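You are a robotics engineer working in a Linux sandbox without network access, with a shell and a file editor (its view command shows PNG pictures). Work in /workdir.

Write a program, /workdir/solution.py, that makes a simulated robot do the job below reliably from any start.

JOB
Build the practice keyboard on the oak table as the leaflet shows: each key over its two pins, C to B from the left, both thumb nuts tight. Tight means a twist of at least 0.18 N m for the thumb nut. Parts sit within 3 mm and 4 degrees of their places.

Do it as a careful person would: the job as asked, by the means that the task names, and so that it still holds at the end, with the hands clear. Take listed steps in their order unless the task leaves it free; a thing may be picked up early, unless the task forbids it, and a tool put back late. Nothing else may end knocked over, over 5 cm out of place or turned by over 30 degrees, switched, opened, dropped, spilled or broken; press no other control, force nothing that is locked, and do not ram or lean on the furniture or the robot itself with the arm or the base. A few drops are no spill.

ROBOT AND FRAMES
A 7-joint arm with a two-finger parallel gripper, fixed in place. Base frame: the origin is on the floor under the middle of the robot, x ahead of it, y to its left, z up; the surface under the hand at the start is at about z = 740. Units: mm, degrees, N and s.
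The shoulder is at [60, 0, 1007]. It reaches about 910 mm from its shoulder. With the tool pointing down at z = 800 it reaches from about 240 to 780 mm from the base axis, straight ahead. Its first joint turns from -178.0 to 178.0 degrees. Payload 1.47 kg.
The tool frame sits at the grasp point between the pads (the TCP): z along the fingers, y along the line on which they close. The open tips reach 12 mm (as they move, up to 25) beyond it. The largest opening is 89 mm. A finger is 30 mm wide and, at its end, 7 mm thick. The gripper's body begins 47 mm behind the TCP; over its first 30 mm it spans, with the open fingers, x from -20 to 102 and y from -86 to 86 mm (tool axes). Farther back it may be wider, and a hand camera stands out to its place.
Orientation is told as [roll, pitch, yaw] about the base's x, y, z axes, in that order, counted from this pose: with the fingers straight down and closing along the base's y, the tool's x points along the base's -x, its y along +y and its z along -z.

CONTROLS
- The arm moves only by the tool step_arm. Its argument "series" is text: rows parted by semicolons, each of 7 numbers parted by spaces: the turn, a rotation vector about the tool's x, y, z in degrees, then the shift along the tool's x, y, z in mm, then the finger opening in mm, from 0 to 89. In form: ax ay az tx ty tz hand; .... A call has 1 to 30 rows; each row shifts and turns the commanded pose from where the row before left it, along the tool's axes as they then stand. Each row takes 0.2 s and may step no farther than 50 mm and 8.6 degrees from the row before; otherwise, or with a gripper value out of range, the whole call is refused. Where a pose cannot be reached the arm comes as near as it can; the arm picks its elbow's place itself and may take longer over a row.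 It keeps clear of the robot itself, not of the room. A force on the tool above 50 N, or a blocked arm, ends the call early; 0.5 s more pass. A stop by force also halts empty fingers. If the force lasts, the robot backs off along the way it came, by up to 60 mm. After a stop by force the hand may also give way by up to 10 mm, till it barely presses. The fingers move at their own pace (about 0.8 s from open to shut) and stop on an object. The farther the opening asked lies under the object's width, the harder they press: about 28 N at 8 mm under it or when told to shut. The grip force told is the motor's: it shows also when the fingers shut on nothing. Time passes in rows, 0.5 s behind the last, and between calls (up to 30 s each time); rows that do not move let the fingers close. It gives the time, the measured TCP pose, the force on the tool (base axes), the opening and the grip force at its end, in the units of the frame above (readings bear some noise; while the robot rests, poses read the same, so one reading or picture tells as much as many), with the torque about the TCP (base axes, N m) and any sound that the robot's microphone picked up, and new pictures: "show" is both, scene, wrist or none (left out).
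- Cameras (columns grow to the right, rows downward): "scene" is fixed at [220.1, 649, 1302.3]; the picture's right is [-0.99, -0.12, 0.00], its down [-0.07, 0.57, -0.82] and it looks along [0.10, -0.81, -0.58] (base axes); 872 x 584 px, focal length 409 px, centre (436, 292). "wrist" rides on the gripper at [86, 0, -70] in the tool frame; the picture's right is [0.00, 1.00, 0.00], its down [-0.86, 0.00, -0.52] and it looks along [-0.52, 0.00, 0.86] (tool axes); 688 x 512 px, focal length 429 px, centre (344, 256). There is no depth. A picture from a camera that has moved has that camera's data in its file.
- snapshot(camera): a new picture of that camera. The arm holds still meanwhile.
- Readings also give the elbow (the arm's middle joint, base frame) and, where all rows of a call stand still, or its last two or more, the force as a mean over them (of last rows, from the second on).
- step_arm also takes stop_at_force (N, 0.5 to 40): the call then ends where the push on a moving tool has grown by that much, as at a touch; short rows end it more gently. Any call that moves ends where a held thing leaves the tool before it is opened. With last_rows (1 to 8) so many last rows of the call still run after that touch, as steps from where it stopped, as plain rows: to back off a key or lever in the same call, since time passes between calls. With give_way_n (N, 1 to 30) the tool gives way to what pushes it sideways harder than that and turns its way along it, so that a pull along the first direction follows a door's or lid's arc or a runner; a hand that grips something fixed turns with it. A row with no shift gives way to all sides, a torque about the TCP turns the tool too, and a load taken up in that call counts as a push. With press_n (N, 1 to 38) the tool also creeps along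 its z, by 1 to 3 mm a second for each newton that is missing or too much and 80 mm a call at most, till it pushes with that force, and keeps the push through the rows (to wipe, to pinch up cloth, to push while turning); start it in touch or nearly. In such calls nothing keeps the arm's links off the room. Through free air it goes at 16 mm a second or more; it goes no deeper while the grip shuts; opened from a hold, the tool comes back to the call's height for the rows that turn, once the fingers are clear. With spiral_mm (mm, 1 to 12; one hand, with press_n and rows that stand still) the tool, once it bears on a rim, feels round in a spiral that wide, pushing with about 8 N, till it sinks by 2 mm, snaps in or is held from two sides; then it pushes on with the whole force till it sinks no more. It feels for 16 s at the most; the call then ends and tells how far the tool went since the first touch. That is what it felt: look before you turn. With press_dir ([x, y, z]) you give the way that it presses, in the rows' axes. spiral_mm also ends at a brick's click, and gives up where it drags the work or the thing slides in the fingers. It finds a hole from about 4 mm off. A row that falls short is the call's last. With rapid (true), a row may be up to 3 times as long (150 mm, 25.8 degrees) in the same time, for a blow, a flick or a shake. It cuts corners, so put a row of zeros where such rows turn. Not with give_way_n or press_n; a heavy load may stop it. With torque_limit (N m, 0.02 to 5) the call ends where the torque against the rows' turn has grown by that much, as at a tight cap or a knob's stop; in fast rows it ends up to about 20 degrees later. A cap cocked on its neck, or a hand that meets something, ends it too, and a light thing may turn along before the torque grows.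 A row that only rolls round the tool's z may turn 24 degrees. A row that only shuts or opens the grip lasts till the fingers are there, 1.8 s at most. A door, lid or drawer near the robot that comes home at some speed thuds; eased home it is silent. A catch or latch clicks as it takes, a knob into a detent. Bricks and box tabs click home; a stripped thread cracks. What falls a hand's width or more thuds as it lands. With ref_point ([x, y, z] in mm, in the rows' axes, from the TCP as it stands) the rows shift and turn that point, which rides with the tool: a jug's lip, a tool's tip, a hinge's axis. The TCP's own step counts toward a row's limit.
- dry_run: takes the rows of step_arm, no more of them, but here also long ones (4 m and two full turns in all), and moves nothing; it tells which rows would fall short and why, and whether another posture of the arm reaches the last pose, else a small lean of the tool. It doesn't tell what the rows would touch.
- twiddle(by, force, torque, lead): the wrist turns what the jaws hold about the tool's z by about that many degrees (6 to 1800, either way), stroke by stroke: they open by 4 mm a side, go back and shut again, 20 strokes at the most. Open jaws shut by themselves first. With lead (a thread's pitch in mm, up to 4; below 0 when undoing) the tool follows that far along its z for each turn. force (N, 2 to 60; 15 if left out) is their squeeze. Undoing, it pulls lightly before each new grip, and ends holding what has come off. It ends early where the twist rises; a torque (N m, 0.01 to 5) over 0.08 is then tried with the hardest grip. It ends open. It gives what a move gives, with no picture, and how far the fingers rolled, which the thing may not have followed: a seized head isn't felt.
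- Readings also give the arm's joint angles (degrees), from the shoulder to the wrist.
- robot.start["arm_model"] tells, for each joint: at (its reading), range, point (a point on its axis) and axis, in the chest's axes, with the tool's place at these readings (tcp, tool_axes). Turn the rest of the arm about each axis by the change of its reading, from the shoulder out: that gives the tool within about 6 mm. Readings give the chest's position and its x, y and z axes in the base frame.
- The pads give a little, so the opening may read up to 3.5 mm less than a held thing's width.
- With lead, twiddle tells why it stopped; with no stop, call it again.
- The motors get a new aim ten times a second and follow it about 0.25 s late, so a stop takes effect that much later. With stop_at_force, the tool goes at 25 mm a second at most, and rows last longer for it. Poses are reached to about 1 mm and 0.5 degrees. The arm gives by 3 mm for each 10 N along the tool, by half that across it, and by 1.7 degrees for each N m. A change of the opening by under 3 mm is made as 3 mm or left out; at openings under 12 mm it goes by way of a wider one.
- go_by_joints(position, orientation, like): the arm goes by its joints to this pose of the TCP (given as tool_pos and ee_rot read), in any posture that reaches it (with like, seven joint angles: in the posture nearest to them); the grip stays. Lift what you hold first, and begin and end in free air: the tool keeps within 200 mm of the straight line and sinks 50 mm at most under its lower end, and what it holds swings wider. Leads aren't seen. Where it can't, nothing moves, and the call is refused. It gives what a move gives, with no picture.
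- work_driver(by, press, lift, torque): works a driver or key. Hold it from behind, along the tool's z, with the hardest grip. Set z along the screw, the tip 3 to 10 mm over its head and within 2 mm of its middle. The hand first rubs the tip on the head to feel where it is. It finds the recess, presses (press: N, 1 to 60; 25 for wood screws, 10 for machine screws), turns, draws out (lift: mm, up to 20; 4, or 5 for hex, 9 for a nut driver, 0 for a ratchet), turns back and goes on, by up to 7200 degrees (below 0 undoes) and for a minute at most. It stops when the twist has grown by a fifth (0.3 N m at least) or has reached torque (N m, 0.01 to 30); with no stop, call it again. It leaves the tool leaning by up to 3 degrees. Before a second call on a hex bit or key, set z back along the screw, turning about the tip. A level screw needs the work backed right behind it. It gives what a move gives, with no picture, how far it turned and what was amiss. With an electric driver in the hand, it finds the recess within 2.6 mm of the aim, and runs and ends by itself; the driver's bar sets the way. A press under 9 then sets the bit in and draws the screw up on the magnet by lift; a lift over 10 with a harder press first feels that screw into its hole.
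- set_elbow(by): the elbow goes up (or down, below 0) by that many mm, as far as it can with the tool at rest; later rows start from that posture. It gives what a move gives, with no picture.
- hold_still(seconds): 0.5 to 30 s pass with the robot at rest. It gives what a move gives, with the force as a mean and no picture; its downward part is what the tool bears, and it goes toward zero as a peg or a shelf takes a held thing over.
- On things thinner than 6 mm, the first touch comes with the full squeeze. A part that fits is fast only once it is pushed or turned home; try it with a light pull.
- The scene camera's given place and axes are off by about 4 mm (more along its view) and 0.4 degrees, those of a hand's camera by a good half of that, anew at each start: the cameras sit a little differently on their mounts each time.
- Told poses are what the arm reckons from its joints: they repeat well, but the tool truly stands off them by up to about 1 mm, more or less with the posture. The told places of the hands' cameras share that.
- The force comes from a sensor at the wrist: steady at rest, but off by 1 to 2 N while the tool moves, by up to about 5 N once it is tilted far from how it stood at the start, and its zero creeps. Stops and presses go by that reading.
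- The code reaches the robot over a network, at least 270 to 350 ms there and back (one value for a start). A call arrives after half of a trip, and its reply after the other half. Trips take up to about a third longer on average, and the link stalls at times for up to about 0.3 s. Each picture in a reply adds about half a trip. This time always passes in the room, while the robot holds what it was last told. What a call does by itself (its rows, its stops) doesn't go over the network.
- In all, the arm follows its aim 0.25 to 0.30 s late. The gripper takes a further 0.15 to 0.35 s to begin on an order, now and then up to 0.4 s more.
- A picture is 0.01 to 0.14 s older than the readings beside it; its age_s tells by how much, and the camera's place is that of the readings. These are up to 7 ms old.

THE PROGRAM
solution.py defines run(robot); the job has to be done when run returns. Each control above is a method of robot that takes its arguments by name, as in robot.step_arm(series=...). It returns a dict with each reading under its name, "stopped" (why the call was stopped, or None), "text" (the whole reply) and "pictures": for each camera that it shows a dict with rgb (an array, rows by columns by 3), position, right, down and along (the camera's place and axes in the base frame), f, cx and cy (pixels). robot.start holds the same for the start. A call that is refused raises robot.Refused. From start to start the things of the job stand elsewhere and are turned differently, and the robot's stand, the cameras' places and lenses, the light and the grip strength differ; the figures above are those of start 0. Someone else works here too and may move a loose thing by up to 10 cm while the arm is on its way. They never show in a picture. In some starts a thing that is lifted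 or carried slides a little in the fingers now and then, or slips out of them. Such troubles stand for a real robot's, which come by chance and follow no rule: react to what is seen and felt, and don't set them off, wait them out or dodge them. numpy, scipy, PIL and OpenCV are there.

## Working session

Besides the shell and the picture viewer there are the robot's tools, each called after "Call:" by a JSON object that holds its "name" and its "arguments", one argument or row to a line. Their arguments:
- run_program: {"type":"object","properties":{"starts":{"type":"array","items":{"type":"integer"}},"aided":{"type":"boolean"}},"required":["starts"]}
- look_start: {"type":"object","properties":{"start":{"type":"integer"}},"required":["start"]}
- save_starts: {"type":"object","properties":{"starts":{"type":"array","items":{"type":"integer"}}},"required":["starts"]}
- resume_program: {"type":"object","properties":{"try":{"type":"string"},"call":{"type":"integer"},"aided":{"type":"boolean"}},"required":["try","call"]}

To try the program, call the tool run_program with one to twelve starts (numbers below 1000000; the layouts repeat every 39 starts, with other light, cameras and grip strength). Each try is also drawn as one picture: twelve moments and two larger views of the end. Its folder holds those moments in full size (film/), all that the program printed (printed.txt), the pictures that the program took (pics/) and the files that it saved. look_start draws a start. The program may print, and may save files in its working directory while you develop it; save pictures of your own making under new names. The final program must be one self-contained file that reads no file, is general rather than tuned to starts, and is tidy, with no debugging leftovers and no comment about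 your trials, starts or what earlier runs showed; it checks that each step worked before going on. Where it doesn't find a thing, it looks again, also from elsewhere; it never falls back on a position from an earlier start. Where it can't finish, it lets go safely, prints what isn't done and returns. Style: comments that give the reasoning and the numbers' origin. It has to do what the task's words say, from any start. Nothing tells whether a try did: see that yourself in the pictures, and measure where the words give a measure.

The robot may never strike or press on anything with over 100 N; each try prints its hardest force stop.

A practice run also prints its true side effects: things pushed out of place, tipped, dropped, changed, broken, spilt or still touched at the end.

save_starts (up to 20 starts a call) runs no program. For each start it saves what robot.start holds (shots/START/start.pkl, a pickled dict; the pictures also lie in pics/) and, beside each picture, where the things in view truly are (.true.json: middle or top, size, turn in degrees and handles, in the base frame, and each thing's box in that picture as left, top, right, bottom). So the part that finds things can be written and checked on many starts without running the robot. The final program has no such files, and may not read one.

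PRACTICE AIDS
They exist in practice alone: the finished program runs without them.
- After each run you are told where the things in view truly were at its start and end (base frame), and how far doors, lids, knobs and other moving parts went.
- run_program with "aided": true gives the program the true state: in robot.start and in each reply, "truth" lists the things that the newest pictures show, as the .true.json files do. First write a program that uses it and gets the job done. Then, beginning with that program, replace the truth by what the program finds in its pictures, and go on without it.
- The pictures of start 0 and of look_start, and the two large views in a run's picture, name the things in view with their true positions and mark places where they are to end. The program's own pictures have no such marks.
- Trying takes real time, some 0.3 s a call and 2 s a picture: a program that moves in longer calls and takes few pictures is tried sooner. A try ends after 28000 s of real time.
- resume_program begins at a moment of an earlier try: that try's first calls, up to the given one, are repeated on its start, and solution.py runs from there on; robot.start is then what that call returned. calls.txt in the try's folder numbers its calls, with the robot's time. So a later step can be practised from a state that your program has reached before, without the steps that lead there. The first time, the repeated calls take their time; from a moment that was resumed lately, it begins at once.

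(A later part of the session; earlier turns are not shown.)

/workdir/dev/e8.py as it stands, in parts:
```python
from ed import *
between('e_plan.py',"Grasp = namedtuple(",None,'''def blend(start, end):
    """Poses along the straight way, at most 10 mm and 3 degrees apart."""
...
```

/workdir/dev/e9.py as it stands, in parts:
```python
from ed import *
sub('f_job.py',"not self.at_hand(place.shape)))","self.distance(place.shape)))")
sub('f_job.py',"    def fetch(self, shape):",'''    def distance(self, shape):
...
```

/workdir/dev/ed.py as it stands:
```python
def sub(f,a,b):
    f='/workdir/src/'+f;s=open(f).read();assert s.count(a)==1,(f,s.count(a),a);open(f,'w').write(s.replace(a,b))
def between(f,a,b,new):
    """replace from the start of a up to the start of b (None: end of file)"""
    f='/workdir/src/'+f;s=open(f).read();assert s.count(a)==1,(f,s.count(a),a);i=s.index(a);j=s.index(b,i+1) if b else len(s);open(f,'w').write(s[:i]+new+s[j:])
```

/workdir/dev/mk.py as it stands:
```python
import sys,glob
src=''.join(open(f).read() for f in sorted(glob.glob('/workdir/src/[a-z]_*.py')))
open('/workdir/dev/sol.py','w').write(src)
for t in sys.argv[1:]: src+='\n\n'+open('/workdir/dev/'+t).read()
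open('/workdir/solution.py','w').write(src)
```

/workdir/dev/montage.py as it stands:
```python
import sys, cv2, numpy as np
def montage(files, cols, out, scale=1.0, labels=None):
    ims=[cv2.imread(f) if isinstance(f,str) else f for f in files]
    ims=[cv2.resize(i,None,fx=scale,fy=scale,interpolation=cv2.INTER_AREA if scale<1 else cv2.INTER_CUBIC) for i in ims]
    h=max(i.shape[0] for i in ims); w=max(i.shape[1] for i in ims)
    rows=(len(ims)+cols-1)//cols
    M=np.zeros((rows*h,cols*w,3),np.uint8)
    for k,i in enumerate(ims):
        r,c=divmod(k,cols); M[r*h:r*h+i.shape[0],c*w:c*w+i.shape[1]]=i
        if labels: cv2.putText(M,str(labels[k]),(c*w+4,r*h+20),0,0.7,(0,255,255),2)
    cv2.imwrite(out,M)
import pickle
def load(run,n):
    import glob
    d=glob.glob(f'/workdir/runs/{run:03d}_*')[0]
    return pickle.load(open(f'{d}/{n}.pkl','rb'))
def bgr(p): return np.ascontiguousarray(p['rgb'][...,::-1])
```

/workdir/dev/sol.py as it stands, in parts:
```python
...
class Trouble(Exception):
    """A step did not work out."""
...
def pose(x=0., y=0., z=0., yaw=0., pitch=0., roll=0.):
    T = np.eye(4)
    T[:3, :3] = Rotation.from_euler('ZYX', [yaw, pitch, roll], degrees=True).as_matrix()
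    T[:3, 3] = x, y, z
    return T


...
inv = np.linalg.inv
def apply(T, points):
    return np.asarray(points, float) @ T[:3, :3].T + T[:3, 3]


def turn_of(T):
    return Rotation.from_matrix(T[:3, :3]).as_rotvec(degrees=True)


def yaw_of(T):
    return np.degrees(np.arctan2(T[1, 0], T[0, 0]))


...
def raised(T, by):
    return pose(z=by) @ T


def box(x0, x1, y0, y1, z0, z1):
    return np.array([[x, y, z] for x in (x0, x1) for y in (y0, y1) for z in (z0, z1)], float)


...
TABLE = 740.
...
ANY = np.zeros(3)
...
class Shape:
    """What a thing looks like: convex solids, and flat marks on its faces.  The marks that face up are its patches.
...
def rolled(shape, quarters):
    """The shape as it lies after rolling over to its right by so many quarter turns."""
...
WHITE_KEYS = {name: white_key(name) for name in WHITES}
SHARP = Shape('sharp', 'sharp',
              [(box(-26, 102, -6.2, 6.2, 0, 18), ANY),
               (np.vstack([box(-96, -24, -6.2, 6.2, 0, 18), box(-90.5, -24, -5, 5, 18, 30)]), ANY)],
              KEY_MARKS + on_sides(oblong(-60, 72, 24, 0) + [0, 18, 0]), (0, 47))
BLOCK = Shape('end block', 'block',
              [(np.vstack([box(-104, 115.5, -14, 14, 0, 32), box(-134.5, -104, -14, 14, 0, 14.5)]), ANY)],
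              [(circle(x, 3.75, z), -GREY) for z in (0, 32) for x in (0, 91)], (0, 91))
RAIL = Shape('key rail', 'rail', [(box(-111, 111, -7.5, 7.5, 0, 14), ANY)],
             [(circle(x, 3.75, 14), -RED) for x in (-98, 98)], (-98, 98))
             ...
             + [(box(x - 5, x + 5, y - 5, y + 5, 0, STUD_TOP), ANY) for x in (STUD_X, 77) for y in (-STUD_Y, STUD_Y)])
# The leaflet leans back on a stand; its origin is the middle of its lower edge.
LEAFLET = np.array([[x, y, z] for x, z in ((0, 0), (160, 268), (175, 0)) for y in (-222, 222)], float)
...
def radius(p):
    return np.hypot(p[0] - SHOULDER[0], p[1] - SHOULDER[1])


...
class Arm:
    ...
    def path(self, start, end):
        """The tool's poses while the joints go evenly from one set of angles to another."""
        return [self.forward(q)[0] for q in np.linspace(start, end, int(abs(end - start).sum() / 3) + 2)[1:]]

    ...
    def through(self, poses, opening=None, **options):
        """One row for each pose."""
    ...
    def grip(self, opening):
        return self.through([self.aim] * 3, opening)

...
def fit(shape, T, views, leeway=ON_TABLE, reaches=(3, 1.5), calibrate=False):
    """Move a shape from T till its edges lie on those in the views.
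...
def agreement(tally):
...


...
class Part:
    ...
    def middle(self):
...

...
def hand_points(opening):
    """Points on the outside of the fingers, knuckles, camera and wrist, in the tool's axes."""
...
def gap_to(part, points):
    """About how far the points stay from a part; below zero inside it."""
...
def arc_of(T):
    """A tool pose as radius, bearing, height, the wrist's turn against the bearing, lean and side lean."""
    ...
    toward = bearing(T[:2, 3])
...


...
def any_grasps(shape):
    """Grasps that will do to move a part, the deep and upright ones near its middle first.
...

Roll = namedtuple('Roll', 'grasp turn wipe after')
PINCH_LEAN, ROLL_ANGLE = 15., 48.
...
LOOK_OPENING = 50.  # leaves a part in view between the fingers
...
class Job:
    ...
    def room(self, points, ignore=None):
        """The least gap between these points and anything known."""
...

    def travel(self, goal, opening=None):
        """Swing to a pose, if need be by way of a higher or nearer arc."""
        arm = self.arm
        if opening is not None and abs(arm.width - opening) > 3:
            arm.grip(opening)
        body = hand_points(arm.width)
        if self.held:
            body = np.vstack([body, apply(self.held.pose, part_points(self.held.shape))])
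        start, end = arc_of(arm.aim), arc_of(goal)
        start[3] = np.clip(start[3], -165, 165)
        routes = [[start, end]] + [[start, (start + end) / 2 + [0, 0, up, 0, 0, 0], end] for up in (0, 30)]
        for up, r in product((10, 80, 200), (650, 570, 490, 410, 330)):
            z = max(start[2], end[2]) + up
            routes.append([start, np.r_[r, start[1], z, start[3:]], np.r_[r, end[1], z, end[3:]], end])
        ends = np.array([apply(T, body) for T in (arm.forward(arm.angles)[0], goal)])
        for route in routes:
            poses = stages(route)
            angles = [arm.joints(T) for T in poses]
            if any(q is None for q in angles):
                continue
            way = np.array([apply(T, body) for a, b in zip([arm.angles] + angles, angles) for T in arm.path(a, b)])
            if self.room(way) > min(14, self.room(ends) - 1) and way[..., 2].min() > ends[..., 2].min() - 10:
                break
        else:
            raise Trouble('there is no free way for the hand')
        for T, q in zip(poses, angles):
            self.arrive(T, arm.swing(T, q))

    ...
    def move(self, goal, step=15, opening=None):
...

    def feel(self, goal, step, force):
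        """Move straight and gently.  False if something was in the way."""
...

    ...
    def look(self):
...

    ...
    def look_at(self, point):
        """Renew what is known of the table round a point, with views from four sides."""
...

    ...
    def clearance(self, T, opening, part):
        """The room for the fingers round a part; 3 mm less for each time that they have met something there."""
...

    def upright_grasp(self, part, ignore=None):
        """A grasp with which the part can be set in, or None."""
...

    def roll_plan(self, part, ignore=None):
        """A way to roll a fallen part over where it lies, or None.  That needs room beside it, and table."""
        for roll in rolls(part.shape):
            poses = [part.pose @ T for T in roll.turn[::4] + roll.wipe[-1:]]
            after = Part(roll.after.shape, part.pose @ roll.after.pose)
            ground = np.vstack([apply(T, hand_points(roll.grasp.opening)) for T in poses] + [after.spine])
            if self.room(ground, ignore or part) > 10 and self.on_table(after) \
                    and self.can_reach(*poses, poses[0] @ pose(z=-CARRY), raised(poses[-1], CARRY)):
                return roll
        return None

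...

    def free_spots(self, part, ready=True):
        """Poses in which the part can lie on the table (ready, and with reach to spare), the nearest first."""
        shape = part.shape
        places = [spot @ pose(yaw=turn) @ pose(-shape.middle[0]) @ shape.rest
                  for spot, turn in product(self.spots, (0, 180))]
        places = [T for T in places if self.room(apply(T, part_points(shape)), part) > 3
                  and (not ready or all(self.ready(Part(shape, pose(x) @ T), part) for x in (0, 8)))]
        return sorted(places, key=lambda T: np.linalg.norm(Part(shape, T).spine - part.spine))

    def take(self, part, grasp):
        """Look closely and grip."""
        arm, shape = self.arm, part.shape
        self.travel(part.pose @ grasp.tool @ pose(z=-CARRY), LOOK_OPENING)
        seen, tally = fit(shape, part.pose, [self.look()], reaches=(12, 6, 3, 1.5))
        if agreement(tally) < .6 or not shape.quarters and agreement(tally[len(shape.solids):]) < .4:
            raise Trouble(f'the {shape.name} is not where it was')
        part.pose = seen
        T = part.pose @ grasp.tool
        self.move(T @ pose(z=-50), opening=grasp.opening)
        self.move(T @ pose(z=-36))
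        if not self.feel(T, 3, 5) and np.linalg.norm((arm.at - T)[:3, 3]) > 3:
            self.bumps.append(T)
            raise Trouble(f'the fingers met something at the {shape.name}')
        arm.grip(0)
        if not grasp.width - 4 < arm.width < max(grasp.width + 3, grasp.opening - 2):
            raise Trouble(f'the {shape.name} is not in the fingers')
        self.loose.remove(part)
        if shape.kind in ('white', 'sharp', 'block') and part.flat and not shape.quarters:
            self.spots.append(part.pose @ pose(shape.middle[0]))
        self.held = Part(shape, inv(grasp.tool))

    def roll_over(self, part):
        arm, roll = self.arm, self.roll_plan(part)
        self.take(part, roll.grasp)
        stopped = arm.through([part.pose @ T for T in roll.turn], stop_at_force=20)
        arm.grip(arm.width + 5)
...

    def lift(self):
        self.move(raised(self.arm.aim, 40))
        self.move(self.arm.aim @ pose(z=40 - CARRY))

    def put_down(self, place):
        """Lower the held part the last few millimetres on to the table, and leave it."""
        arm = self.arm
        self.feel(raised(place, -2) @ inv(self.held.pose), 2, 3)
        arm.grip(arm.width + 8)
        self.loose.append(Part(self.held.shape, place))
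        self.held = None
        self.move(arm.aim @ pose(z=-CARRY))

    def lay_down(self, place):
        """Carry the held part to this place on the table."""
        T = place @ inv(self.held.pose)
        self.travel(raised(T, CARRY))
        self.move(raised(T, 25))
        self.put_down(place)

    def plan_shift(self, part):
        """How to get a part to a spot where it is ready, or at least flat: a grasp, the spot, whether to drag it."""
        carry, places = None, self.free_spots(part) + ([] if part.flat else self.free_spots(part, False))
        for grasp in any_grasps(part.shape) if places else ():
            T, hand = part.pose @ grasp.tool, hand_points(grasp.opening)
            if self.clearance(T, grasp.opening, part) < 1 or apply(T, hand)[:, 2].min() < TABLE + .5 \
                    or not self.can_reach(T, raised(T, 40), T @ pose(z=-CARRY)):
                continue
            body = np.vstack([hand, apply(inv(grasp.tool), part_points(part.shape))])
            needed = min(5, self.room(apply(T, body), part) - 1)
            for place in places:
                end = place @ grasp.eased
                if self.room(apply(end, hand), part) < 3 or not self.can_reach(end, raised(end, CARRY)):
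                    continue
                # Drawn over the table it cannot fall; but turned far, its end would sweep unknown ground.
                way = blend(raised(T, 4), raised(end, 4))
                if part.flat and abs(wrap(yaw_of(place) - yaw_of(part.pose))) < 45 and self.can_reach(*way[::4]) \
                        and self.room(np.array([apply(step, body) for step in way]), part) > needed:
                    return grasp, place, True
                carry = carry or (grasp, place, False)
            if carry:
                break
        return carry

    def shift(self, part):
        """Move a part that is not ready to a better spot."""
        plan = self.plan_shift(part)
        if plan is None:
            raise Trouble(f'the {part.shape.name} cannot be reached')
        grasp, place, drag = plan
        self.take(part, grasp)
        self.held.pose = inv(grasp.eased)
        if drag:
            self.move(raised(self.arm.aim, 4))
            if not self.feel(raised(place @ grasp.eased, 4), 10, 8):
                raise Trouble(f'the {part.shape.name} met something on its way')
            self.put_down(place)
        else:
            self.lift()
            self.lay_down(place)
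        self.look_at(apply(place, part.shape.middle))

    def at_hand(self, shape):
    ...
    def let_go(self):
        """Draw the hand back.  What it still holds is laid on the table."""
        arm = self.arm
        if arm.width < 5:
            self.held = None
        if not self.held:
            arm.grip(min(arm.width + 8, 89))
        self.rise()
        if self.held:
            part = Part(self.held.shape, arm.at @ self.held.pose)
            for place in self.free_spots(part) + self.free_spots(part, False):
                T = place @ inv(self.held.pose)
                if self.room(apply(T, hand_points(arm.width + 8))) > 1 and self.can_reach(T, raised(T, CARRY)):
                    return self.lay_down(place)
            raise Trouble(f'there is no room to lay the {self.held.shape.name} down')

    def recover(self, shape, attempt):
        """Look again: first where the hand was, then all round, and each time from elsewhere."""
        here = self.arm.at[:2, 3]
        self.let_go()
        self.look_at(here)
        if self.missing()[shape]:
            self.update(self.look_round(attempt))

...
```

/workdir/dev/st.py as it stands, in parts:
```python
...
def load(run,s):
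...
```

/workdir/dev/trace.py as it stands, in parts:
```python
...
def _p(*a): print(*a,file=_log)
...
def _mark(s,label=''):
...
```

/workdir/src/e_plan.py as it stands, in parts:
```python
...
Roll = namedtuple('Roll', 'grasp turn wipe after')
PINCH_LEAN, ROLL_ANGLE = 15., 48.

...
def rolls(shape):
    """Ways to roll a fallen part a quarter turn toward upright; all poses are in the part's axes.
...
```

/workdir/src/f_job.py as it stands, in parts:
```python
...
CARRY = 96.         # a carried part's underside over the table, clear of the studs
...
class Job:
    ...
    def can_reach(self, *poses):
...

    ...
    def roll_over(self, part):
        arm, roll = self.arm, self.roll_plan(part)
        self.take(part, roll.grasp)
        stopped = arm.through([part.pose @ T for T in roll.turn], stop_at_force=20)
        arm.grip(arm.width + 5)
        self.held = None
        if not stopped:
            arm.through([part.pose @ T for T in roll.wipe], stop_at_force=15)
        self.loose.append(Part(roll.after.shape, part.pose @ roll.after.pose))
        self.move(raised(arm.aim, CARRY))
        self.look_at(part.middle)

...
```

```bash
cd /workdir/dev; cat st.py | head -50; ls ../runs/024_start8/pics | tail -16
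```

```text
import pickle,glob,numpy as np,cv2
from data import *
from montage import montage
SH={s.name:s for s in [*WHITE_KEYS.values(),SHARP,BLOCK,RAIL,NUT,FRAME]}
def load(run,s):
    d=f'/workdir/runs/{run:03d}_start{s}';S=pickle.load(open(d+'/state.pkl','rb'))
    cam=Camera.__new__(Camera);cam.__dict__.update(S['cam'])
    P=[pic(f) for f in sorted(glob.glob(d+'/pics/*wrist.png'))];P=P[len(P)-len(S['views']):]
    V=[]
    for p,(told,op,label,fits) in zip(P,S['views']):
        v=View(p,op,cam);v.label=label;v.fits=fits;V.append(v)
    return S,V
271_wrist.json
271_wrist.png
276_wrist.json
276_wrist.png
278_wrist.json
278_wrist.png
280_wrist.json
280_wrist.png
282_wrist.json
282_wrist.png
285_wrist.json
285_wrist.png
287_wrist.json
287_wrist.png
289_wrist.json
289_wrist.png
```

```bash
cd /workdir/dev; cat > cr.py <<'EOF'
import sys,glob,cv2,numpy as np
# cr.py RUN START N x0 y0 x1 y1 scale cols : crops of the last N wrist pictures
run,s,n,x0,y0,x1,y1=map(int,sys.argv[1:8]);k=float(sys.argv[8]);c=int(sys.argv[9])
F=sorted(glob.glob(f'/workdir/runs/{run:03d}_start{s}/pics/*wrist.png'))[-n:]
I=[cv2.resize(cv2.imread(f)[y0:y1,x0:x1],None,fx=k,fy=k,interpolation=cv2.INTER_CUBIC) for f in F]
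while len(I)%c: I.append(I[0]*0)
cv2.imwrite('/workdir/view/cr.png',np.vstack([np.hstack(I[i:i+c]) for i in range(0,len(I),c)]))
EOF
python cr.py 24 8 7 234 180 454 420 1.5 4
```

```text
(no output)
```

View /workdir/view/cr.png

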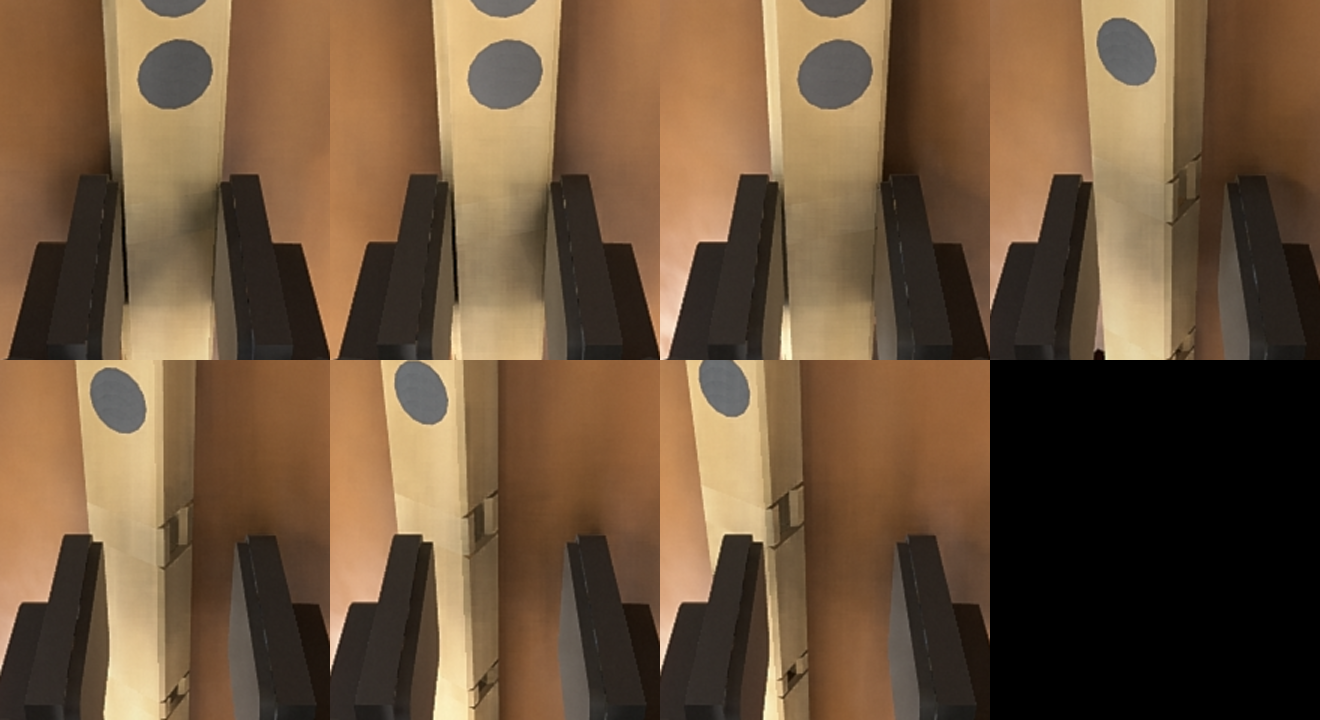

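```bash
cd /workdir/dev; cat > /tmp/e.py <<'EOF'
from ed import *
sub('f_job.py',"        arm.grip(arm.width + 5)\n        self.held = None\n        if not stopped:","        arm.grip(arm.width + CAGE)\n        self.held = None\n        if not stopped:")
sub('e_plan.py',"PINCH_LEAN, ROLL_ANGLE = 15., 48.","PINCH_LEAN, ROLL_ANGLE, CAGE = 15., 48., 5.")
EOF
PYTHONPATH=. python /tmp/e.py
cat > x5.py <<'EOF'
def _topple(self,part,way):
    arm=self.arm;sh=part.shape
    R=[r for r in rolls(sh) if np.sign(r.after.pose[1,3])==way and self.can_reach(part.pose@r.turn[0],part.pose@r.turn[-1],part.pose@r.turn[0]@pose(z=-CARRY),raised(part.pose@r.wipe[-1],CARRY))][0]
    self.roll_plan=lambda *a:R
    self.roll_over(part);del self.roll_plan
def _build(self):
    global ROLL_ANGLE,CAGE
    F=self.frame;shape=SHARP;arm=self.arm
    place=F@pose(-90,310,0,90)@pose(-shape.middle[0])
    near=lambda:min(self.loose,key=lambda p:np.linalg.norm(p.middle-apply(place,shape.middle)))
    for ra,cg in ((48,3.2),(54,3.2),(54,5),(58,3.2),(51,3.2),(54,4)):
        if near().shape.quarters==0:
            ROLL_ANGLE,CAGE=48,5;rolls.cache_clear();_topple(self,near(),1)
        ROLL_ANGLE,CAGE=ra,cg;rolls.cache_clear()
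        q=near().shape.quarters;self.roll_over(near());_p('ROLL',ra,cg,q,'->',near().shape.quarters)
Job.build=_build
EOF
grep "== side" ../runs/024_start8/trace.txt; python res.py 24 8 $(grep "== side" ../runs/024_start8/trace.txt | awk '{print $NF}') x5.py
```

```text
== side at call 226
```

Call:
{"name": "resume_program", "arguments": {
  "try": "024_start8",
  "call": 226
}}

```text
start 8: the program crashed; ended at 423 s after 20 calls; force stops 0; side effects: none; picture: runs/025_start8/film.png
truly, at the start (base frame, mm): red dot key middle [177.0, 566.0, 749.0], turned 49.0 degrees; orange dot key middle [293.0, 668.0, 749.0], turned 42.0 degrees; yellow dot key middle [88.0, 445.0, 749.0], turned 46.0 degrees; green dot key middle [245.0, 588.0, 749.0], turned 44.0 degrees; blue dot key middle [124.0, 491.0, 749.0], turned 46.0 degrees; purple dot key middle [275.0, 622.0, 749.0], turned 45.0 degrees; pink dot key middle [163.0, 509.0, 749.0], turned 45.0 degrees; sharp key middle [488.0, 43.0, 755.0], turned 42.0 degrees; sharp key middle [489.0, 95.0, 755.0], turned -138.0 degrees; sharp key middle [533.0, 111.0, 755.0], turned -135.0 degrees; sharp key middle [547.0, 151.0, 755.0], turned -136.0 degrees; sharp key middle [563.0, 187.0, 755.0], turned -137.0 degrees; end block middle [634.0, 193.0, 756.0], turned -137.0 degrees; end block middle [691.0, 253.0, 756.0], turned -144.0 degrees; key rail middle [305.0, 206.0, 747.0], turned -49.0 degrees; thumb nut middle [595.0, -43.0, 747.0], turned 138.0 degrees
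truly, at the end (base frame, mm): red dot key middle [359.0, 416.0, 778.0], turned -45.0 degrees; orange dot key middle [376.0, 400.0, 778.0], turned -45.0 degrees; yellow dot key middle [392.0, 383.0, 778.0], turned -45.0 degrees; green dot key middle [409.0, 367.0, 778.0], turned -45.0 degrees; blue dot key middle [425.0, 350.0, 778.0], turned -45.0 degrees; purple dot key middle [442.0, 334.0, 778.0], turned -45.0 degrees; pink dot key middle [459.0, 317.0, 778.0], turned -46.0 degrees; sharp key middle [130.0, 528.0, 746.0], turned -145.0 degrees; sharp key middle [489.0, 95.0, 755.0], turned -138.0 degrees; sharp key middle [533.0, 111.0, 755.0], turned -135.0 degrees; sharp key middle [547.0, 151.0, 755.0], turned -136.0 degrees; sharp key middle [563.0, 187.0, 755.0], turned -137.0 degrees; end block middle [634.0, 193.0, 756.0], turned -137.0 degrees; end block middle [691.0, 253.0, 756.0], turned -144.0 degrees; key rail middle [305.0, 206.0, 747.0], turned -49.0 degrees; thumb nut middle [595.0, -43.0, 747.0], turned 138.0 degrees
Traceback (most recent call last):
  File "solution.py", line 1529, in run
    try: _run(_Robot(robot))
         ~~~~^^^^^^^^^^^^^^^
  File "solution.py", line 1426, in run
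    job.build()
    ~~~~~~~~~^^
  File "solution.py", line 1460, in _build
    q=near().shape.quarters;self.roll_over(near());_p('ROLL',ra,cg,q,'->',near().shape.quarters)
                            ~~~~~~~~~~~~~~^^^^^^^^
  File "solution.py", line 1137, in roll_over
    self.take(part, roll.grasp)
                    ^^^^^^^^^^
AttributeError: 'NoneType' object has no attribute 'grasp'
```

```bash
cd /workdir/dev; grep "ROLL\|TROUBLE\|stopped\|fallen" ../runs/025_start8/trace.txt | cut -c1-200
```

```text
   fallen ['sharp'] views [1, 2, 3, 4] sharp q3 (-100.26 308.21 0.82 | 92.97 -0.00 -0.00) 1.04 flat
ROLL 48 3.2 3 -> 3
```

```bash
cd /workdir/dev; grep "roll_over" ../runs/025_start8/trace.txt | grep -v "snapshot\|overlook" | cut -c1-170 | tail -7
cat > x5.py <<'EOF'
def _build(self):
    global ROLL_ANGLE,CAGE
    F=self.frame;shape=SHARP;arm=self.arm
    place=F@pose(-90,310,0,90)@pose(-shape.middle[0])
    near=lambda:min(self.loose,key=lambda p:np.linalg.norm(p.middle-apply(place,shape.middle)))
    p=near();g=any_grasps(p.shape)[0];self.take(p,g);self.move(raised(arm.aim,4));place=F@pose(-150,310,0,90)@pose(-shape.middle[0])
    self.move(raised(place@g.tool,4));self.put_down(place);self.look_at(near().middle);_mark(self,'side')
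    for ra,cg in ((48,3.2),(56,3.2)):
        ROLL_ANGLE=ra;rolls.cache_clear()
        part=near();roll=self.roll_plan(part)
        self.take(part,roll.grasp)
        arm.through([part.pose@T for T in roll.turn],stop_at_force=20);self.look()
        arm.grip(arm.width+cg);self.look();self.held=None
        for k in (2,4):
            arm.through([part.pose@T for T in roll.wipe[k-1:k+1]],stop_at_force=15);self.look()
        arm.through([part.pose@T for T in roll.wipe[5:]],stop_at_force=15)
        self.move(raised(arm.aim, CARRY));self.look_at(part.middle)
        _p('ROLL',ra,cg,near().shape.quarters)
        if near().shape.quarters==0: break
Job.build=_build
EOF
python res.py 24 8 226 x5.py
```

```text
#231 t393  move<take<roll_over (-120.59 344.62 65.92 | 92.01 -0.10 -14.90) F -0.1 -1.0 0.2 M 0.14 -0.02 0.02 w 25.6 0.2 q 85 21 2 121 -22 27 -29
#232 t396  feel<take<roll_over (-111.53 344.06 31.52 | 92.01 -0.10 -14.90) F -0.1 -1.0 0.1 M 0.14 -0.02 0.01 w 25.2 0.1 q 88 26 -1 120 -23 23 -29
#233 t398  grip<take<roll_over (-111.32 344.13 31.72 | 92.01 -0.10 -14.90) F 0.2 -0.7 0.7 M 0.12 -0.04 0.01 w 18.9 27.7 q 88 26 -1 120 -23 23 -29
#234 t402  roll_over (-82.61 346.11 33.02 | 92.31 0.10 33.10) F 0.3 1.7 -0.4 M -0.18 0.03 0.07 w 18.9 28.5 q 69 61 15 57 3 90 -58
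#235 t403  grip<roll_over (-82.40 346.04 33.02 | 92.31 0.10 33.00) F 0.3 1.7 0.1 M -0.2 0.03 0.08 w 22.1 0.2 q 69 61 15 57 3 90 -58
#236 t405  roll_over (-65.71 347.03 35.22 | 92.31 0.10 33.00) F 0.2 1.8 0.1 M -0.21 0.01 0.08 w 22.1 0.1 q 69 66 15 47 3 95 -58
#237 t408  move<roll_over (-65.29 346.75 132.02 | 92.31 0.10 32.90) F 0.3 1.9 0.3 M -0.22 0.02 0.09 w 22.1 0.1 q 70 62 16 39 3 107 -55
```

Call:
{"name": "resume_program", "arguments": {
  "try": "024_start8",
  "call": 226
}}

```text
start 8: the program ran to its end; ended at 511 s after 73 calls; force stops 0; side effects: none; picture: runs/026_start8/film.png
truly, at the start (base frame, mm): red dot key middle [177.0, 566.0, 749.0], turned 49.0 degrees; orange dot key middle [293.0, 668.0, 749.0], turned 42.0 degrees; yellow dot key middle [88.0, 445.0, 749.0], turned 46.0 degrees; green dot key middle [245.0, 588.0, 749.0], turned 44.0 degrees; blue dot key middle [124.0, 491.0, 749.0], turned 46.0 degrees; purple dot key middle [275.0, 622.0, 749.0], turned 45.0 degrees; pink dot key middle [163.0, 509.0, 749.0], turned 45.0 degrees; sharp key middle [488.0, 43.0, 755.0], turned 42.0 degrees; sharp key middle [489.0, 95.0, 755.0], turned -138.0 degrees; sharp key middle [533.0, 111.0, 755.0], turned -135.0 degrees; sharp key middle [547.0, 151.0, 755.0], turned -136.0 degrees; sharp key middle [563.0, 187.0, 755.0], turned -137.0 degrees; end block middle [634.0, 193.0, 756.0], turned -137.0 degrees; end block middle [691.0, 253.0, 756.0], turned -144.0 degrees; key rail middle [305.0, 206.0, 747.0], turned -49.0 degrees; thumb nut middle [595.0, -43.0, 747.0], turned 138.0 degrees
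truly, at the end (base frame, mm): red dot key middle [359.0, 416.0, 778.0], turned -45.0 degrees; orange dot key middle [376.0, 400.0, 778.0], turned -45.0 degrees; yellow dot key middle [392.0, 383.0, 778.0], turned -45.0 degrees; green dot key middle [409.0, 367.0, 778.0], turned -45.0 degrees; blue dot key middle [425.0, 350.0, 778.0], turned -45.0 degrees; purple dot key middle [442.0, 334.0, 778.0], turned -45.0 degrees; pink dot key middle [459.0, 317.0, 778.0], turned -46.0 degrees; sharp key middle [100.0, 497.0, 746.0], turned -144.0 degrees; sharp key middle [489.0, 95.0, 755.0], turned -138.0 degrees; sharp key middle [533.0, 111.0, 755.0], turned -135.0 degrees; sharp key middle [547.0, 151.0, 755.0], turned -136.0 degrees; sharp key middle [563.0, 187.0, 755.0], turned -137.0 degrees; end block middle [634.0, 193.0, 756.0], turned -137.0 degrees; end block middle [691.0, 253.0, 756.0], turned -144.0 degrees; key rail middle [305.0, 206.0, 747.0], turned -49.0 degrees; thumb nut middle [595.0, -43.0, 747.0], turned 138.0 degrees
```

```bash
cd /workdir/dev; grep "ROLL\|TROUBLE\|stopped\|fallen\|==\|_build\|  build" ../runs/026_start8/trace.txt | grep -v "overlook\|look_at" | cut -c1-150; ls ../runs/026_start8/pics | grep png | tail -20 | tr '\n' ' '
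```

```text
#236 t403  feel<put_down (-150.49 310.33 27.22 | 90.21 -0.10 -0.00) F 0.1 0.3 0.2 M 0.0 0.01 -0.01 w 18.1 27.5 q 86 23 -1 122 1 33 -50 stopped in row 
   fallen ['sharp', 'key rail'] views [1, 2, 3, 4] sharp q3 (-150.72 307.95 0.82 | 90.11 -0.00 -0.00) 1.12 flat
== side at call 247
   fallen ['sharp', 'key rail'] views [10, 11, 12, 13] sharp q3 (-146.53 307.96 0.82 | 90.89 -0.00 -0.00) 1.08 flat
ROLL 48 3.2 3
   fallen ['sharp', 'key rail'] views [19, 20, 21, 22] sharp q3 (-142.72 307.71 0.82 | 91.33 -0.00 -0.00) 1.09 flat
ROLL 56 3.2 3
290_wrist.png 292_wrist.png 296_wrist.png 302_wrist.png 304_wrist.png 306_wrist.png 308_wrist.png 314_wrist.png 316_wrist.png 318_wrist.png 320_wrist.png 324_wrist.png 330_wrist.png 332_wrist.png 334_wrist.png 336_wrist.png 342_wrist.png 344_wrist.png 346_wrist.png 348_wrist.png 
```

```bash
cd /workdir/dev; python - <<'EOF'
import cv2,numpy as np
I=[cv2.resize(cv2.imread(f'/workdir/runs/026_start8/pics/{n}_wrist.png')[200:400,254:434],None,fx=1.6,fy=1.6,interpolation=cv2.INTER_CUBIC) for n in (302,304,306,308,330,332,334,336)]
cv2.imwrite('/workdir/view/cr.png',np.vstack([np.hstack(I[:4]),np.hstack(I[4:])]))
EOF
grep -A4 "grip<take" ../runs/026_start8/trace.txt | grep -v snapshot | cut -c1-130 | tail -8
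python - <<'EOF'
import sys;sys.path.insert(0,'/workdir/dev')
from st import *
S,V=load(26,8);sh=rolled(SHARP,3)
for base in (5,14):
    T=[R for n,R in V[base].fits][-1]
    for k in range(1,5):
        v=V[base+k];best=[]
        for way in (1,-1):
          for a in range(0,70,8):
            e=pose(0,way*9,0)
            R,t=fit(sh,T@e@pose(roll=-way*a)@inv(e),[v],[3,3,3,8,2,3],(8,4,2));best.append((agreement(t),R))
        s,R=max(best,key=lambda b:b[0]);D=inv(T)@R
        print(k,round(s,2),turn_of(D).round(1),apply(D,[[47,9,0],[47,-9,0],[-80,9,0],[-80,-9,0]]).round(1)[:,1:].tolist())
EOF
```

```text
--
#254 t439  grip<take (-156.79 345.19 31.22 | 90.01 -0.00 -15.10) F -0.1 -0.7 0.0 M 0.12 -0.05 0.01 w 18.9 27.5 q 91 22 -1 126 -27 
#255 t443   (-128.08 345.05 33.32 | 90.21 -0.00 33.00) F 0.2 2.0 -0.2 M -0.21 -0.01 0.09 w 18.9 27.6 q 67 50 17 77 5 80 -55
#257 t445  grip (-128.15 345.26 33.32 | 90.21 -0.00 33.00) F 0.2 1.8 -0.1 M -0.22 0.01 0.09 w 22.1 0.1 q 67 50 17 77 5 80 -55
--
#280 t485  grip<take (-153.18 344.97 31.32 | 91.01 -0.10 -14.80) F -0.1 -0.6 0.5 M 0.09 -0.07 0.0 w 18.9 28.0 q 91 22 -1 126 -26 2
#281 t488   (-121.50 345.97 29.92 | 90.91 -0.00 41.10) F 0.0 2.3 -0.4 M -0.22 -0.01 0.16 w 18.9 28.5 q 67 60 17 61 7 93 -56
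#283 t490  grip (-121.29 345.61 30.82 | 90.91 -0.10 41.10) F -0.3 1.8 1.8 M -0.29 0.06 0.14 w 22.1 0.1 q 67 60 17 61 7 93 -56
1 0.85 [47.5 -0.7 -0.1] [[2.1, 13.7], [-10.1, 0.4], [2.9, 12.3], [-9.3, -1.0]]
2 0.58 [31.3 -1.4  0.4] [[12.1, 4.6], [-3.3, -4.7], [12.1, 1.4], [-3.3, -7.9]]
3 0.62 [18.7  3.2  2.3] [[14.3, -4.2], [-2.8, -10.0], [8.2, 2.1], [-8.8, -3.7]]
4 0.63 [ 4.9 -3.5 -2. ] [[9.0, -3.1], [-8.9, -4.6], [13.7, -10.7], [-4.2, -12.3]]
1 0.9 [55.4 -0.7 -0.2] [[0.5, 14.5], [-9.8, -0.3], [1.6, 13.4], [-8.6, -1.4]]
2 0.9 [36.5 -0.8 -0.3] [[4.2, 9.8], [-10.2, -0.9], [5.4, 8.4], [-9.1, -2.3]]
3 0.92 [2.3 0.2 0.6] [[7.4, -1.5], [-10.6, -2.2], [6.2, -1.1], [-11.8, -1.9]]
4 0.92 [2.5 0.3 0.7] [[7.7, -1.8], [-10.3, -2.6], [6.1, -1.1], [-11.9, -1.9]]
```

View /workdir/view/cr.png

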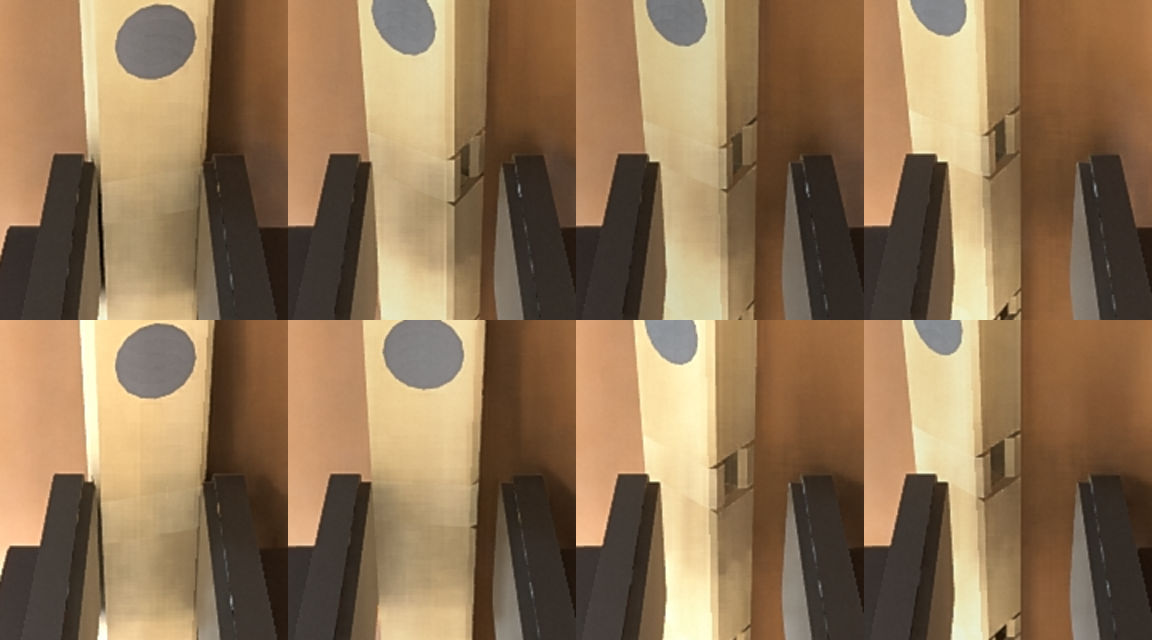

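```bash
cd /workdir/dev; cat > x5.py <<'EOF'
def _topple(self,part,way):
    arm=self.arm;sh=part.shape
    R=[r for r in rolls(sh) if np.sign(r.after.pose[1,3])==way and self.can_reach(part.pose@r.turn[0],part.pose@r.turn[-1],part.pose@r.turn[0]@pose(z=-CARRY),raised(part.pose@r.wipe[-1],CARRY))][0]
    self.roll_plan=lambda *a:R
    self.roll_over(part);del self.roll_plan
def _build(self):
    global ROLL_ANGLE,CAGE,PINCH_LEAN
    F=self.frame;shape=SHARP;arm=self.arm
    place=F@pose(-150,310,0,90)@pose(-shape.middle[0])
    near=lambda:min(self.loose,key=lambda p:np.linalg.norm(p.middle-apply(place,shape.middle)))
    for pl,ra,cg in ((15,56,2.0),(15,56,1.4),(20,60,2.0),(20,60,3.2),(20,60,1.4)):
        if near().shape.quarters==0:
            PINCH_LEAN,ROLL_ANGLE,CAGE=15,48,5;rolls.cache_clear();_topple(self,near(),1)
        PINCH_LEAN,ROLL_ANGLE,CAGE=pl,ra,cg;rolls.cache_clear()
        q=near().shape.quarters;self.roll_over(near());_p('ROLL',pl,ra,cg,q,'->',near().shape.quarters)
Job.build=_build
EOF
python res.py 26 8 247 x5.py
```

```text
(no output)
```

Call:
{"name": "resume_program", "arguments": {
  "try": "026_start8",
  "call": 247
}}

```text
start 8: the program ran to its end; ended at 522 s after 47 calls; force stops 0; side effects: pk sharp1 is still touched; picture: runs/027_start8/film.png
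truly, at the start (base frame, mm): red dot key middle [177.0, 566.0, 749.0], turned 49.0 degrees; orange dot key middle [293.0, 668.0, 749.0], turned 42.0 degrees; yellow dot key middle [88.0, 445.0, 749.0], turned 46.0 degrees; green dot key middle [245.0, 588.0, 749.0], turned 44.0 degrees; blue dot key middle [124.0, 491.0, 749.0], turned 46.0 degrees; purple dot key middle [275.0, 622.0, 749.0], turned 45.0 degrees; pink dot key middle [163.0, 509.0, 749.0], turned 45.0 degrees; sharp key middle [488.0, 43.0, 755.0], turned 42.0 degrees; sharp key middle [489.0, 95.0, 755.0], turned -138.0 degrees; sharp key middle [533.0, 111.0, 755.0], turned -135.0 degrees; sharp key middle [547.0, 151.0, 755.0], turned -136.0 degrees; sharp key middle [563.0, 187.0, 755.0], turned -137.0 degrees; end block middle [634.0, 193.0, 756.0], turned -137.0 degrees; end block middle [691.0, 253.0, 756.0], turned -144.0 degrees; key rail middle [305.0, 206.0, 747.0], turned -49.0 degrees; thumb nut middle [595.0, -43.0, 747.0], turned 138.0 degrees
truly, at the end (base frame, mm): red dot key middle [359.0, 416.0, 778.0], turned -45.0 degrees; orange dot key middle [376.0, 400.0, 778.0], turned -45.0 degrees; yellow dot key middle [392.0, 383.0, 778.0], turned -45.0 degrees; green dot key middle [409.0, 367.0, 778.0], turned -45.0 degrees; blue dot key middle [425.0, 350.0, 778.0], turned -45.0 degrees; purple dot key middle [442.0, 334.0, 778.0], turned -45.0 degrees; pink dot key middle [459.0, 317.0, 778.0], turned -46.0 degrees; sharp key middle [106.0, 505.0, 746.0], turned -136.0 degrees; sharp key middle [489.0, 95.0, 755.0], turned -138.0 degrees; sharp key middle [533.0, 111.0, 755.0], turned -135.0 degrees; sharp key middle [547.0, 151.0, 755.0], turned -136.0 degrees; sharp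 key middle [563.0, 187.0, 755.0], turned -137.0 degrees; end block middle [634.0, 193.0, 756.0], turned -137.0 degrees; end block middle [691.0, 253.0, 756.0], turned -144.0 degrees; key rail middle [305.0, 206.0, 747.0], turned -49.0 degrees; thumb nut middle [595.0, -43.0, 747.0], turned 138.0 degrees
the sharp is not in the fingers
```

```bash
cd /workdir/dev; grep "ROLL\|TROUBLE\|stopped\|fallen\|grip<" ../runs/027_start8/trace.txt | grep -v "overlook\|look_at" | sed 's/ M .* w / w /; s/ q .*//' | cut -c1-130
```

```text
#248 t422  grip<travel<take (-288.79 191.52 264.52 | 40.41 -21.90 -0.10) F 0.2 -1.4 0.3 w 50.0 0.1
#254 t434  grip<take<roll_over (-156.65 345.75 31.42 | 90.11 -0.10 -15.10) F -0.2 -0.6 0.5 w 18.9 27.9
#256 t440  grip<roll_over (-123.84 345.76 30.52 | 90.21 -0.00 41.00) F 0.0 2.3 1.3 w 20.8 0.3
   fallen ['sharp', 'key rail'] views [1, 2, 3, 4] sharp q3 (-147.87 307.32 0.82 | 91.01 -0.00 -0.00) 1.07 flat
ROLL 15 56 2.0 3 -> 3
#268 t465  grip<travel<take (-289.29 191.87 264.32 | 40.81 -21.90 -0.20) F 0.0 -1.3 0.3 w 50.0 0.0
#274 t477  grip<take<roll_over (-154.31 344.41 31.12 | 91.01 -0.10 -15.10) F -0.2 -0.7 0.3 w 18.9 28.0
#276 t482  grip<roll_over (-122.28 345.76 30.52 | 91.11 -0.10 41.30) F 0.4 2.6 0.2 w 19.9 0.0
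   fallen ['sharp', 'key rail'] views [6, 7, 8, 9] sharp q3 (-144.35 307.86 0.82 | 91.68 -0.00 -0.00) 1.08 flat
ROLL 15 56 1.4 3 -> 3
#288 t510  grip<travel<take (-286.60 192.16 264.72 | 40.31 -22.00 -0.10) F 0.0 -1.3 0.2 w 50.0 0.2
#294 t522  grip<take<roll_over (-153.89 346.53 35.02 | 91.81 -0.10 -20.30) F -0.1 -0.9 0.6 w 0.0 21.8
   !! TROUBLE the sharp is not in the fingers take<roll_over
```

```bash
cd /workdir/dev; cp -r ../src /workdir/src_roll_backup; cat ed.py; cat > /tmp/e.py <<'EOF'
from ed import *
s=open('/workdir/src/e_plan.py').read()
s=s[:s.index("Roll = namedtuple")]+'''def slanting_grasp(shape):
    """A grasp with the fingers leaning 45 degrees toward the back end.  Leaning the other way, they hold it on end."""
    return next(grasp for grasp in any_grasps(shape) if not grasp.side and grasp.tool[0, 2] > .7)


'''
open('/workdir/src/e_plan.py','w').write(s)
between('f_job.py',"    def roll_plan(self","    def free_spots(",'''    def can_take(self, part, grasp, ignore=None):
        T = part.pose @ grasp.tool
        return self.clearance(T, grasp.opening, ignore or part) > 1 \\
            and apply(T, hand_points(grasp.opening))[:, 2].min() > TABLE + .5 \\
            and self.can_reach(T, raised(T, 40), T @ pose(z=-CARRY))

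    def ready(self, part, ignore=None):
        """Whether a part can be dealt with where it lies: taken to be set in or, if it has fallen over, righted."""
        if part.shape.quarters:
            return part.flat and self.can_take(part, slanting_grasp(part.shape), ignore)
        return part.flat and bool(self.upright_grasp(part, ignore))

''')
between('f_job.py',"    def take(self, part","    def lift(self)",'''    def take(self, part, grasp):
        """Look closely and grip."""
        shape = part.shape
        self.travel(part.pose @ grasp.tool @ pose(z=-CARRY), LOOK_OPENING)
        seen, tally = fit(shape, part.pose, [self.look()], reaches=(12, 6, 3, 1.5))
        if agreement(tally) < .6 or not shape.quarters and agreement(tally[len(shape.solids):]) < .4:
            raise Trouble(f'the {shape.name} is not where it was')
        part.pose = seen
        self.close_on(part, grasp)
        self.loose.remove(part)
        if shape.kind in ('white', 'sharp', 'block') and part.flat:
            self.spots.append(pose(*part.middle[:2], TABLE, yaw_of(part.pose)))

    def close_on(self, part, grasp):
        arm, T = self.arm, part.pose @ grasp.tool
        self.move(T @ pose(z=-50), opening=grasp.opening)
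        self.move(T @ pose(z=-36))
        if not self.feel(T, 3, 5) and np.linalg.norm((arm.at - T)[:3, 3]) > 3:
            self.bumps.append(T)
            raise Trouble(f'the fingers met something at the {part.shape.name}')
        arm.grip(0)
        if not grasp.width - 4 < arm.width < max(grasp.width + 3, grasp.opening - 2):
            raise Trouble(f'the {part.shape.name} is not in the fingers')
        self.held = Part(part.shape, inv(grasp.tool))

''')
between('f_job.py',"    def put_down(self","    def plan_shift(",'''    def put_down(self, place):
        """Lower the held part the last few millimetres on to the table, and leave it."""
        arm = self.arm
        self.feel(raised(place, -2) @ inv(self.held.pose), 2, 3)
        arm.grip(arm.width + 8)
        self.held = None
        self.move(arm.aim @ pose(z=-CARRY))

    def carry_to(self, place):
        T = place @ inv(self.held.pose)
        self.travel(raised(T, CARRY))
        self.move(raised(T, 25))

    def lay_aside(self):
        """Lay the held part on the nearest free spot, where it is ready if possible.  Returns it as it lies."""
        part = Part(self.held.shape, self.arm.at @ self.held.pose)
        for place in self.free_spots(part) + self.free_spots(part, False):
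            T = place @ inv(self.held.pose)
            if self.room(apply(T, hand_points(self.arm.width + 8))) > 1 \\
                    and self.can_reach(T, raised(T, CARRY), T @ pose(z=-CARRY)):
                self.carry_to(place)
                self.put_down(place)
                self.loose.append(Part(part.shape, place))
                return self.loose[-1]
        raise Trouble(f'there is no room to lay the {part.shape.name} down')

    def standing_room(self, part):
        """A pose on end for a fallen part, in which the hand can leave it and take it again from its top side."""
        upright = part.shape.upright
        tools = inv(part.shape.turn) @ slanting_grasp(part.shape).tool, slanting_grasp(upright).tool
        options = []
        for spot, along, yaw in product(self.spots, (-70, 0, 70), range(0, 360, 45)):
            foot = apply(spot, [along, 0, 0])
            stand = pose(*foot, yaw, 90) @ pose(-upright.back, 0, -upright.top / 2)
            poses = [T for tool in tools for T in (stand @ tool, raised(stand @ tool, CARRY),
                                                   stand @ tool @ pose(z=-CARRY))]
            # Far from other things and from the ends of the arm's reach is best.
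            strain = max(abs(radius(apply(T, [0, 0, -270])) - 450) + abs(arc_of(T)[3]) for T in poses)
            if self.room(foot, part) > 15:
                options.append((strain - min(self.room(foot, part), 150), stand, poses))
        for _, stand, poses in sorted(options, key=lambda option: option[0]):
            if self.room(np.array([apply(T, hand_points(45)) for T in poses]), part) > 15 and self.can_reach(*poses):
                return stand
        raise Trouble(f'there is no room to turn the {upright.name} over')

    def turn_over(self, part):
        """Right a fallen part.  The fingers cannot lay it on a side that they hold, so it is stood on end between."""
        upright, stand = part.shape.upright, self.standing_room(part)
        self.take(part, slanting_grasp(part.shape))
        self.lift()
        self.carry_to(stand @ inv(part.shape.turn))
        self.put_down(stand @ inv(part.shape.turn))
        grasp = slanting_grasp(upright)
        self.travel(stand @ grasp.tool @ pose(z=-CARRY), around=Part(POLE, pose(*apply(stand, upright.middle)[:2], TABLE)))
        self.close_on(Part(upright, stand), grasp)
        self.move(raised(self.arm.aim, CARRY))
        self.look_at(self.lay_aside().middle)

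''')
sub('f_job.py',"""            T, hand = part.pose @ grasp.tool, hand_points(grasp.opening)
            if self.clearance(T, grasp.opening, part) < 1 or apply(T, hand)[:, 2].min() < TABLE + .5 \\
                    or not self.can_reach(T, raised(T, 40), T @ pose(z=-CARRY)):
                continue
""","""            if not self.can_take(part, grasp):
                continue
            T, hand = part.pose @ grasp.tool, hand_points(grasp.opening)
""")
sub('f_job.py',"""                raise Trouble(f'the {part.shape.name} met something on its way')
            self.put_down(place)
        else:
            self.lift()
            self.lay_down(place)
        self.look_at(apply(place, part.shape.middle))""","""                raise Trouble(f'the {part.shape.name} met something on its way')
        else:
            self.lift()
            self.carry_to(place)
        self.put_down(place)
        self.loose.append(Part(part.shape, place))
        self.look_at(self.loose[-1].middle)""")
sub('f_job.py',"self.roll_over(part)","self.turn_over(part)")
between('f_job.py',"            part = Part(self.held.shape, arm.at @ self.held.pose)\n","    def recover(","            self.lay_aside()\n\n")
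sub('f_job.py',"def travel(self, goal, opening=None):","def travel(self, goal, opening=None, around=None):")
sub('f_job.py',"""            if self.room(way) > min(14, self.room(ends) - 1) and way[..., 2].min() > ends[..., 2].min() - 10:
""","""            if self.room(way) > min(14, self.room(ends) - 1) and way[..., 2].min() > ends[..., 2].min() - 10 \\
                    and (around is None or gap_to(around, way) > 0):
""")
sub('b_things.py',"# The leaflet leans back","""# The room given to a part that stands on end.
POLE = Shape('pole', 'pole', [(box(-40, 40, -40, 40, 0, 280), ANY)])
# The leaflet leans back""")
EOF
PYTHONPATH=. python /tmp/e.py; python mk.py; cat jb.py
cat > /tmp/t.py <<'EOF'
import sys;sys.path.insert(0,'/workdir/dev')
from sol import *
for sh in (WHITE_KEYS['C'],WHITE_KEYS['D'],SHARP,BLOCK,RAIL):
    for q in range(4):
        s=rolled(sh,q)
        try:
            g=slanting_grasp(s);P=apply(g.tool,hand_points(g.opening));print(sh.name,q,g.tool[:3,3].round(1),g.width,P[P[:,2].argmin()].round(1))
        except StopIteration: print(sh.name,q,None)
EOF
python /tmp/t.py
```

```text
def sub(f,a,b):
    f='/workdir/src/'+f;s=open(f).read();assert s.count(a)==1,(f,s.count(a),a);open(f,'w').write(s.replace(a,b))
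def between(f,a,b,new):
    """replace from the start of a up to the start of b (None: end of file)"""
    f='/workdir/src/'+f;s=open(f).read();assert s.count(a)==1,(f,s.count(a),a);i=s.index(a);j=s.index(b,i+1) if b else len(s);open(f,'w').write(s[:i]+new+s[j:])
from st import *
def job_at(run,s,call=None):
    J=pickle.load(open(f'/workdir/runs/{run:03d}_start{s}/jobs.pkl','rb'))
    S=J[call if call is not None else min(J)]
    st=pickle.load(open(f'/workdir/shots/{s%39}/start.pkl','rb'))
    class R: start=st
    j=Job(R);P=lambda p:Part(rolled(SH[p[0]],p[2] if p[2:] else 0),np.array(p[1]))
    j.frame,j.leaflet=np.array(S['frame']),np.array(S['leaflet']);j.loose=[P(p) for p in S['loose']];j.spots=[np.array(T) for T in S['spots']]
    j.camera.__dict__.update({k:np.array(v) for k,v in S['cam'].items()})
    j.todo=[[p for p in st if p.name in sum(S['todo'],[])] for st in STEPS];j.built=[Part(p.shape,j.frame@p.pose) for p in sum(STEPS,[]) if p.name not in sum(S['todo'],[])]
    return j
def calls(run,s): return sorted(pickle.load(open(f'/workdir/runs/{run:03d}_start{s}/jobs.pkl','rb')))
C key 0 [-15.7   0.   30.2] 12.4 [-8.2 10.2  1.5]
C key 1 [-21.2   0.   39.8] 18.0 [-13.8  13.   11.2]
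C key 2 [-15.7   0.   30.2] 12.400000000000002 [-8.2 10.2  1.5]
C key 3 [-21.2  -0.   30.5] 18.0 [-13.8  13.    1.9]
D key 0 [-15.7   0.   30.2] 12.4 [-8.2 10.2  1.5]
D key 1 [-21.2   0.   35.2] 18.0 [-13.8  13.    6.5]
D key 2 [-15.7   0.   30.2] 12.400000000000002 [-8.2 10.2  1.5]
D key 3 [-21.2  -0.   35.2] 18.0 [-13.8  13.    6.5]
sharp 0 [-14.    0.   30.2] 12.4 [-6.5 10.2  1.5]
sharp 1 [-19.5   0.   30.1] 18.0 [-12.1  13.    1.5]
sharp 2 [-14.    0.   42.2] 12.400000000000002 [-6.5 10.2 13.5]
sharp 3 [-19.5  -0.   30.1] 18.0 [-12.1  13.    1.5]
end block 0 [-22.1   0.   40.1] 28.0 [-15.2  18.   12. ]
end block 1 [-21.8   0.   35.8] 32.0 [-15.2  20.    8. ]
end block 2 [-22.1   0.   40.1] 28.000000000000004 [-15.2  18.   12. ]
end block 3 [-21.8   0.   35.8] 32.0 [-15.2  20.    8. ]
key rail 0 [-29.8   0.   30.2] 15.0 [-22.3  11.5   1.5]
key rail 1 [-28.8   0.   30.2] 14.000000000000004 [-21.3  11.    1.5]
key rail 2 [-29.8   0.   30.2] 15.000000000000002 [-22.3  11.5   1.5]
key rail 3 [-28.8   0.   30.2] 14.000000000000004 [-21.3  11.    1.5]
```

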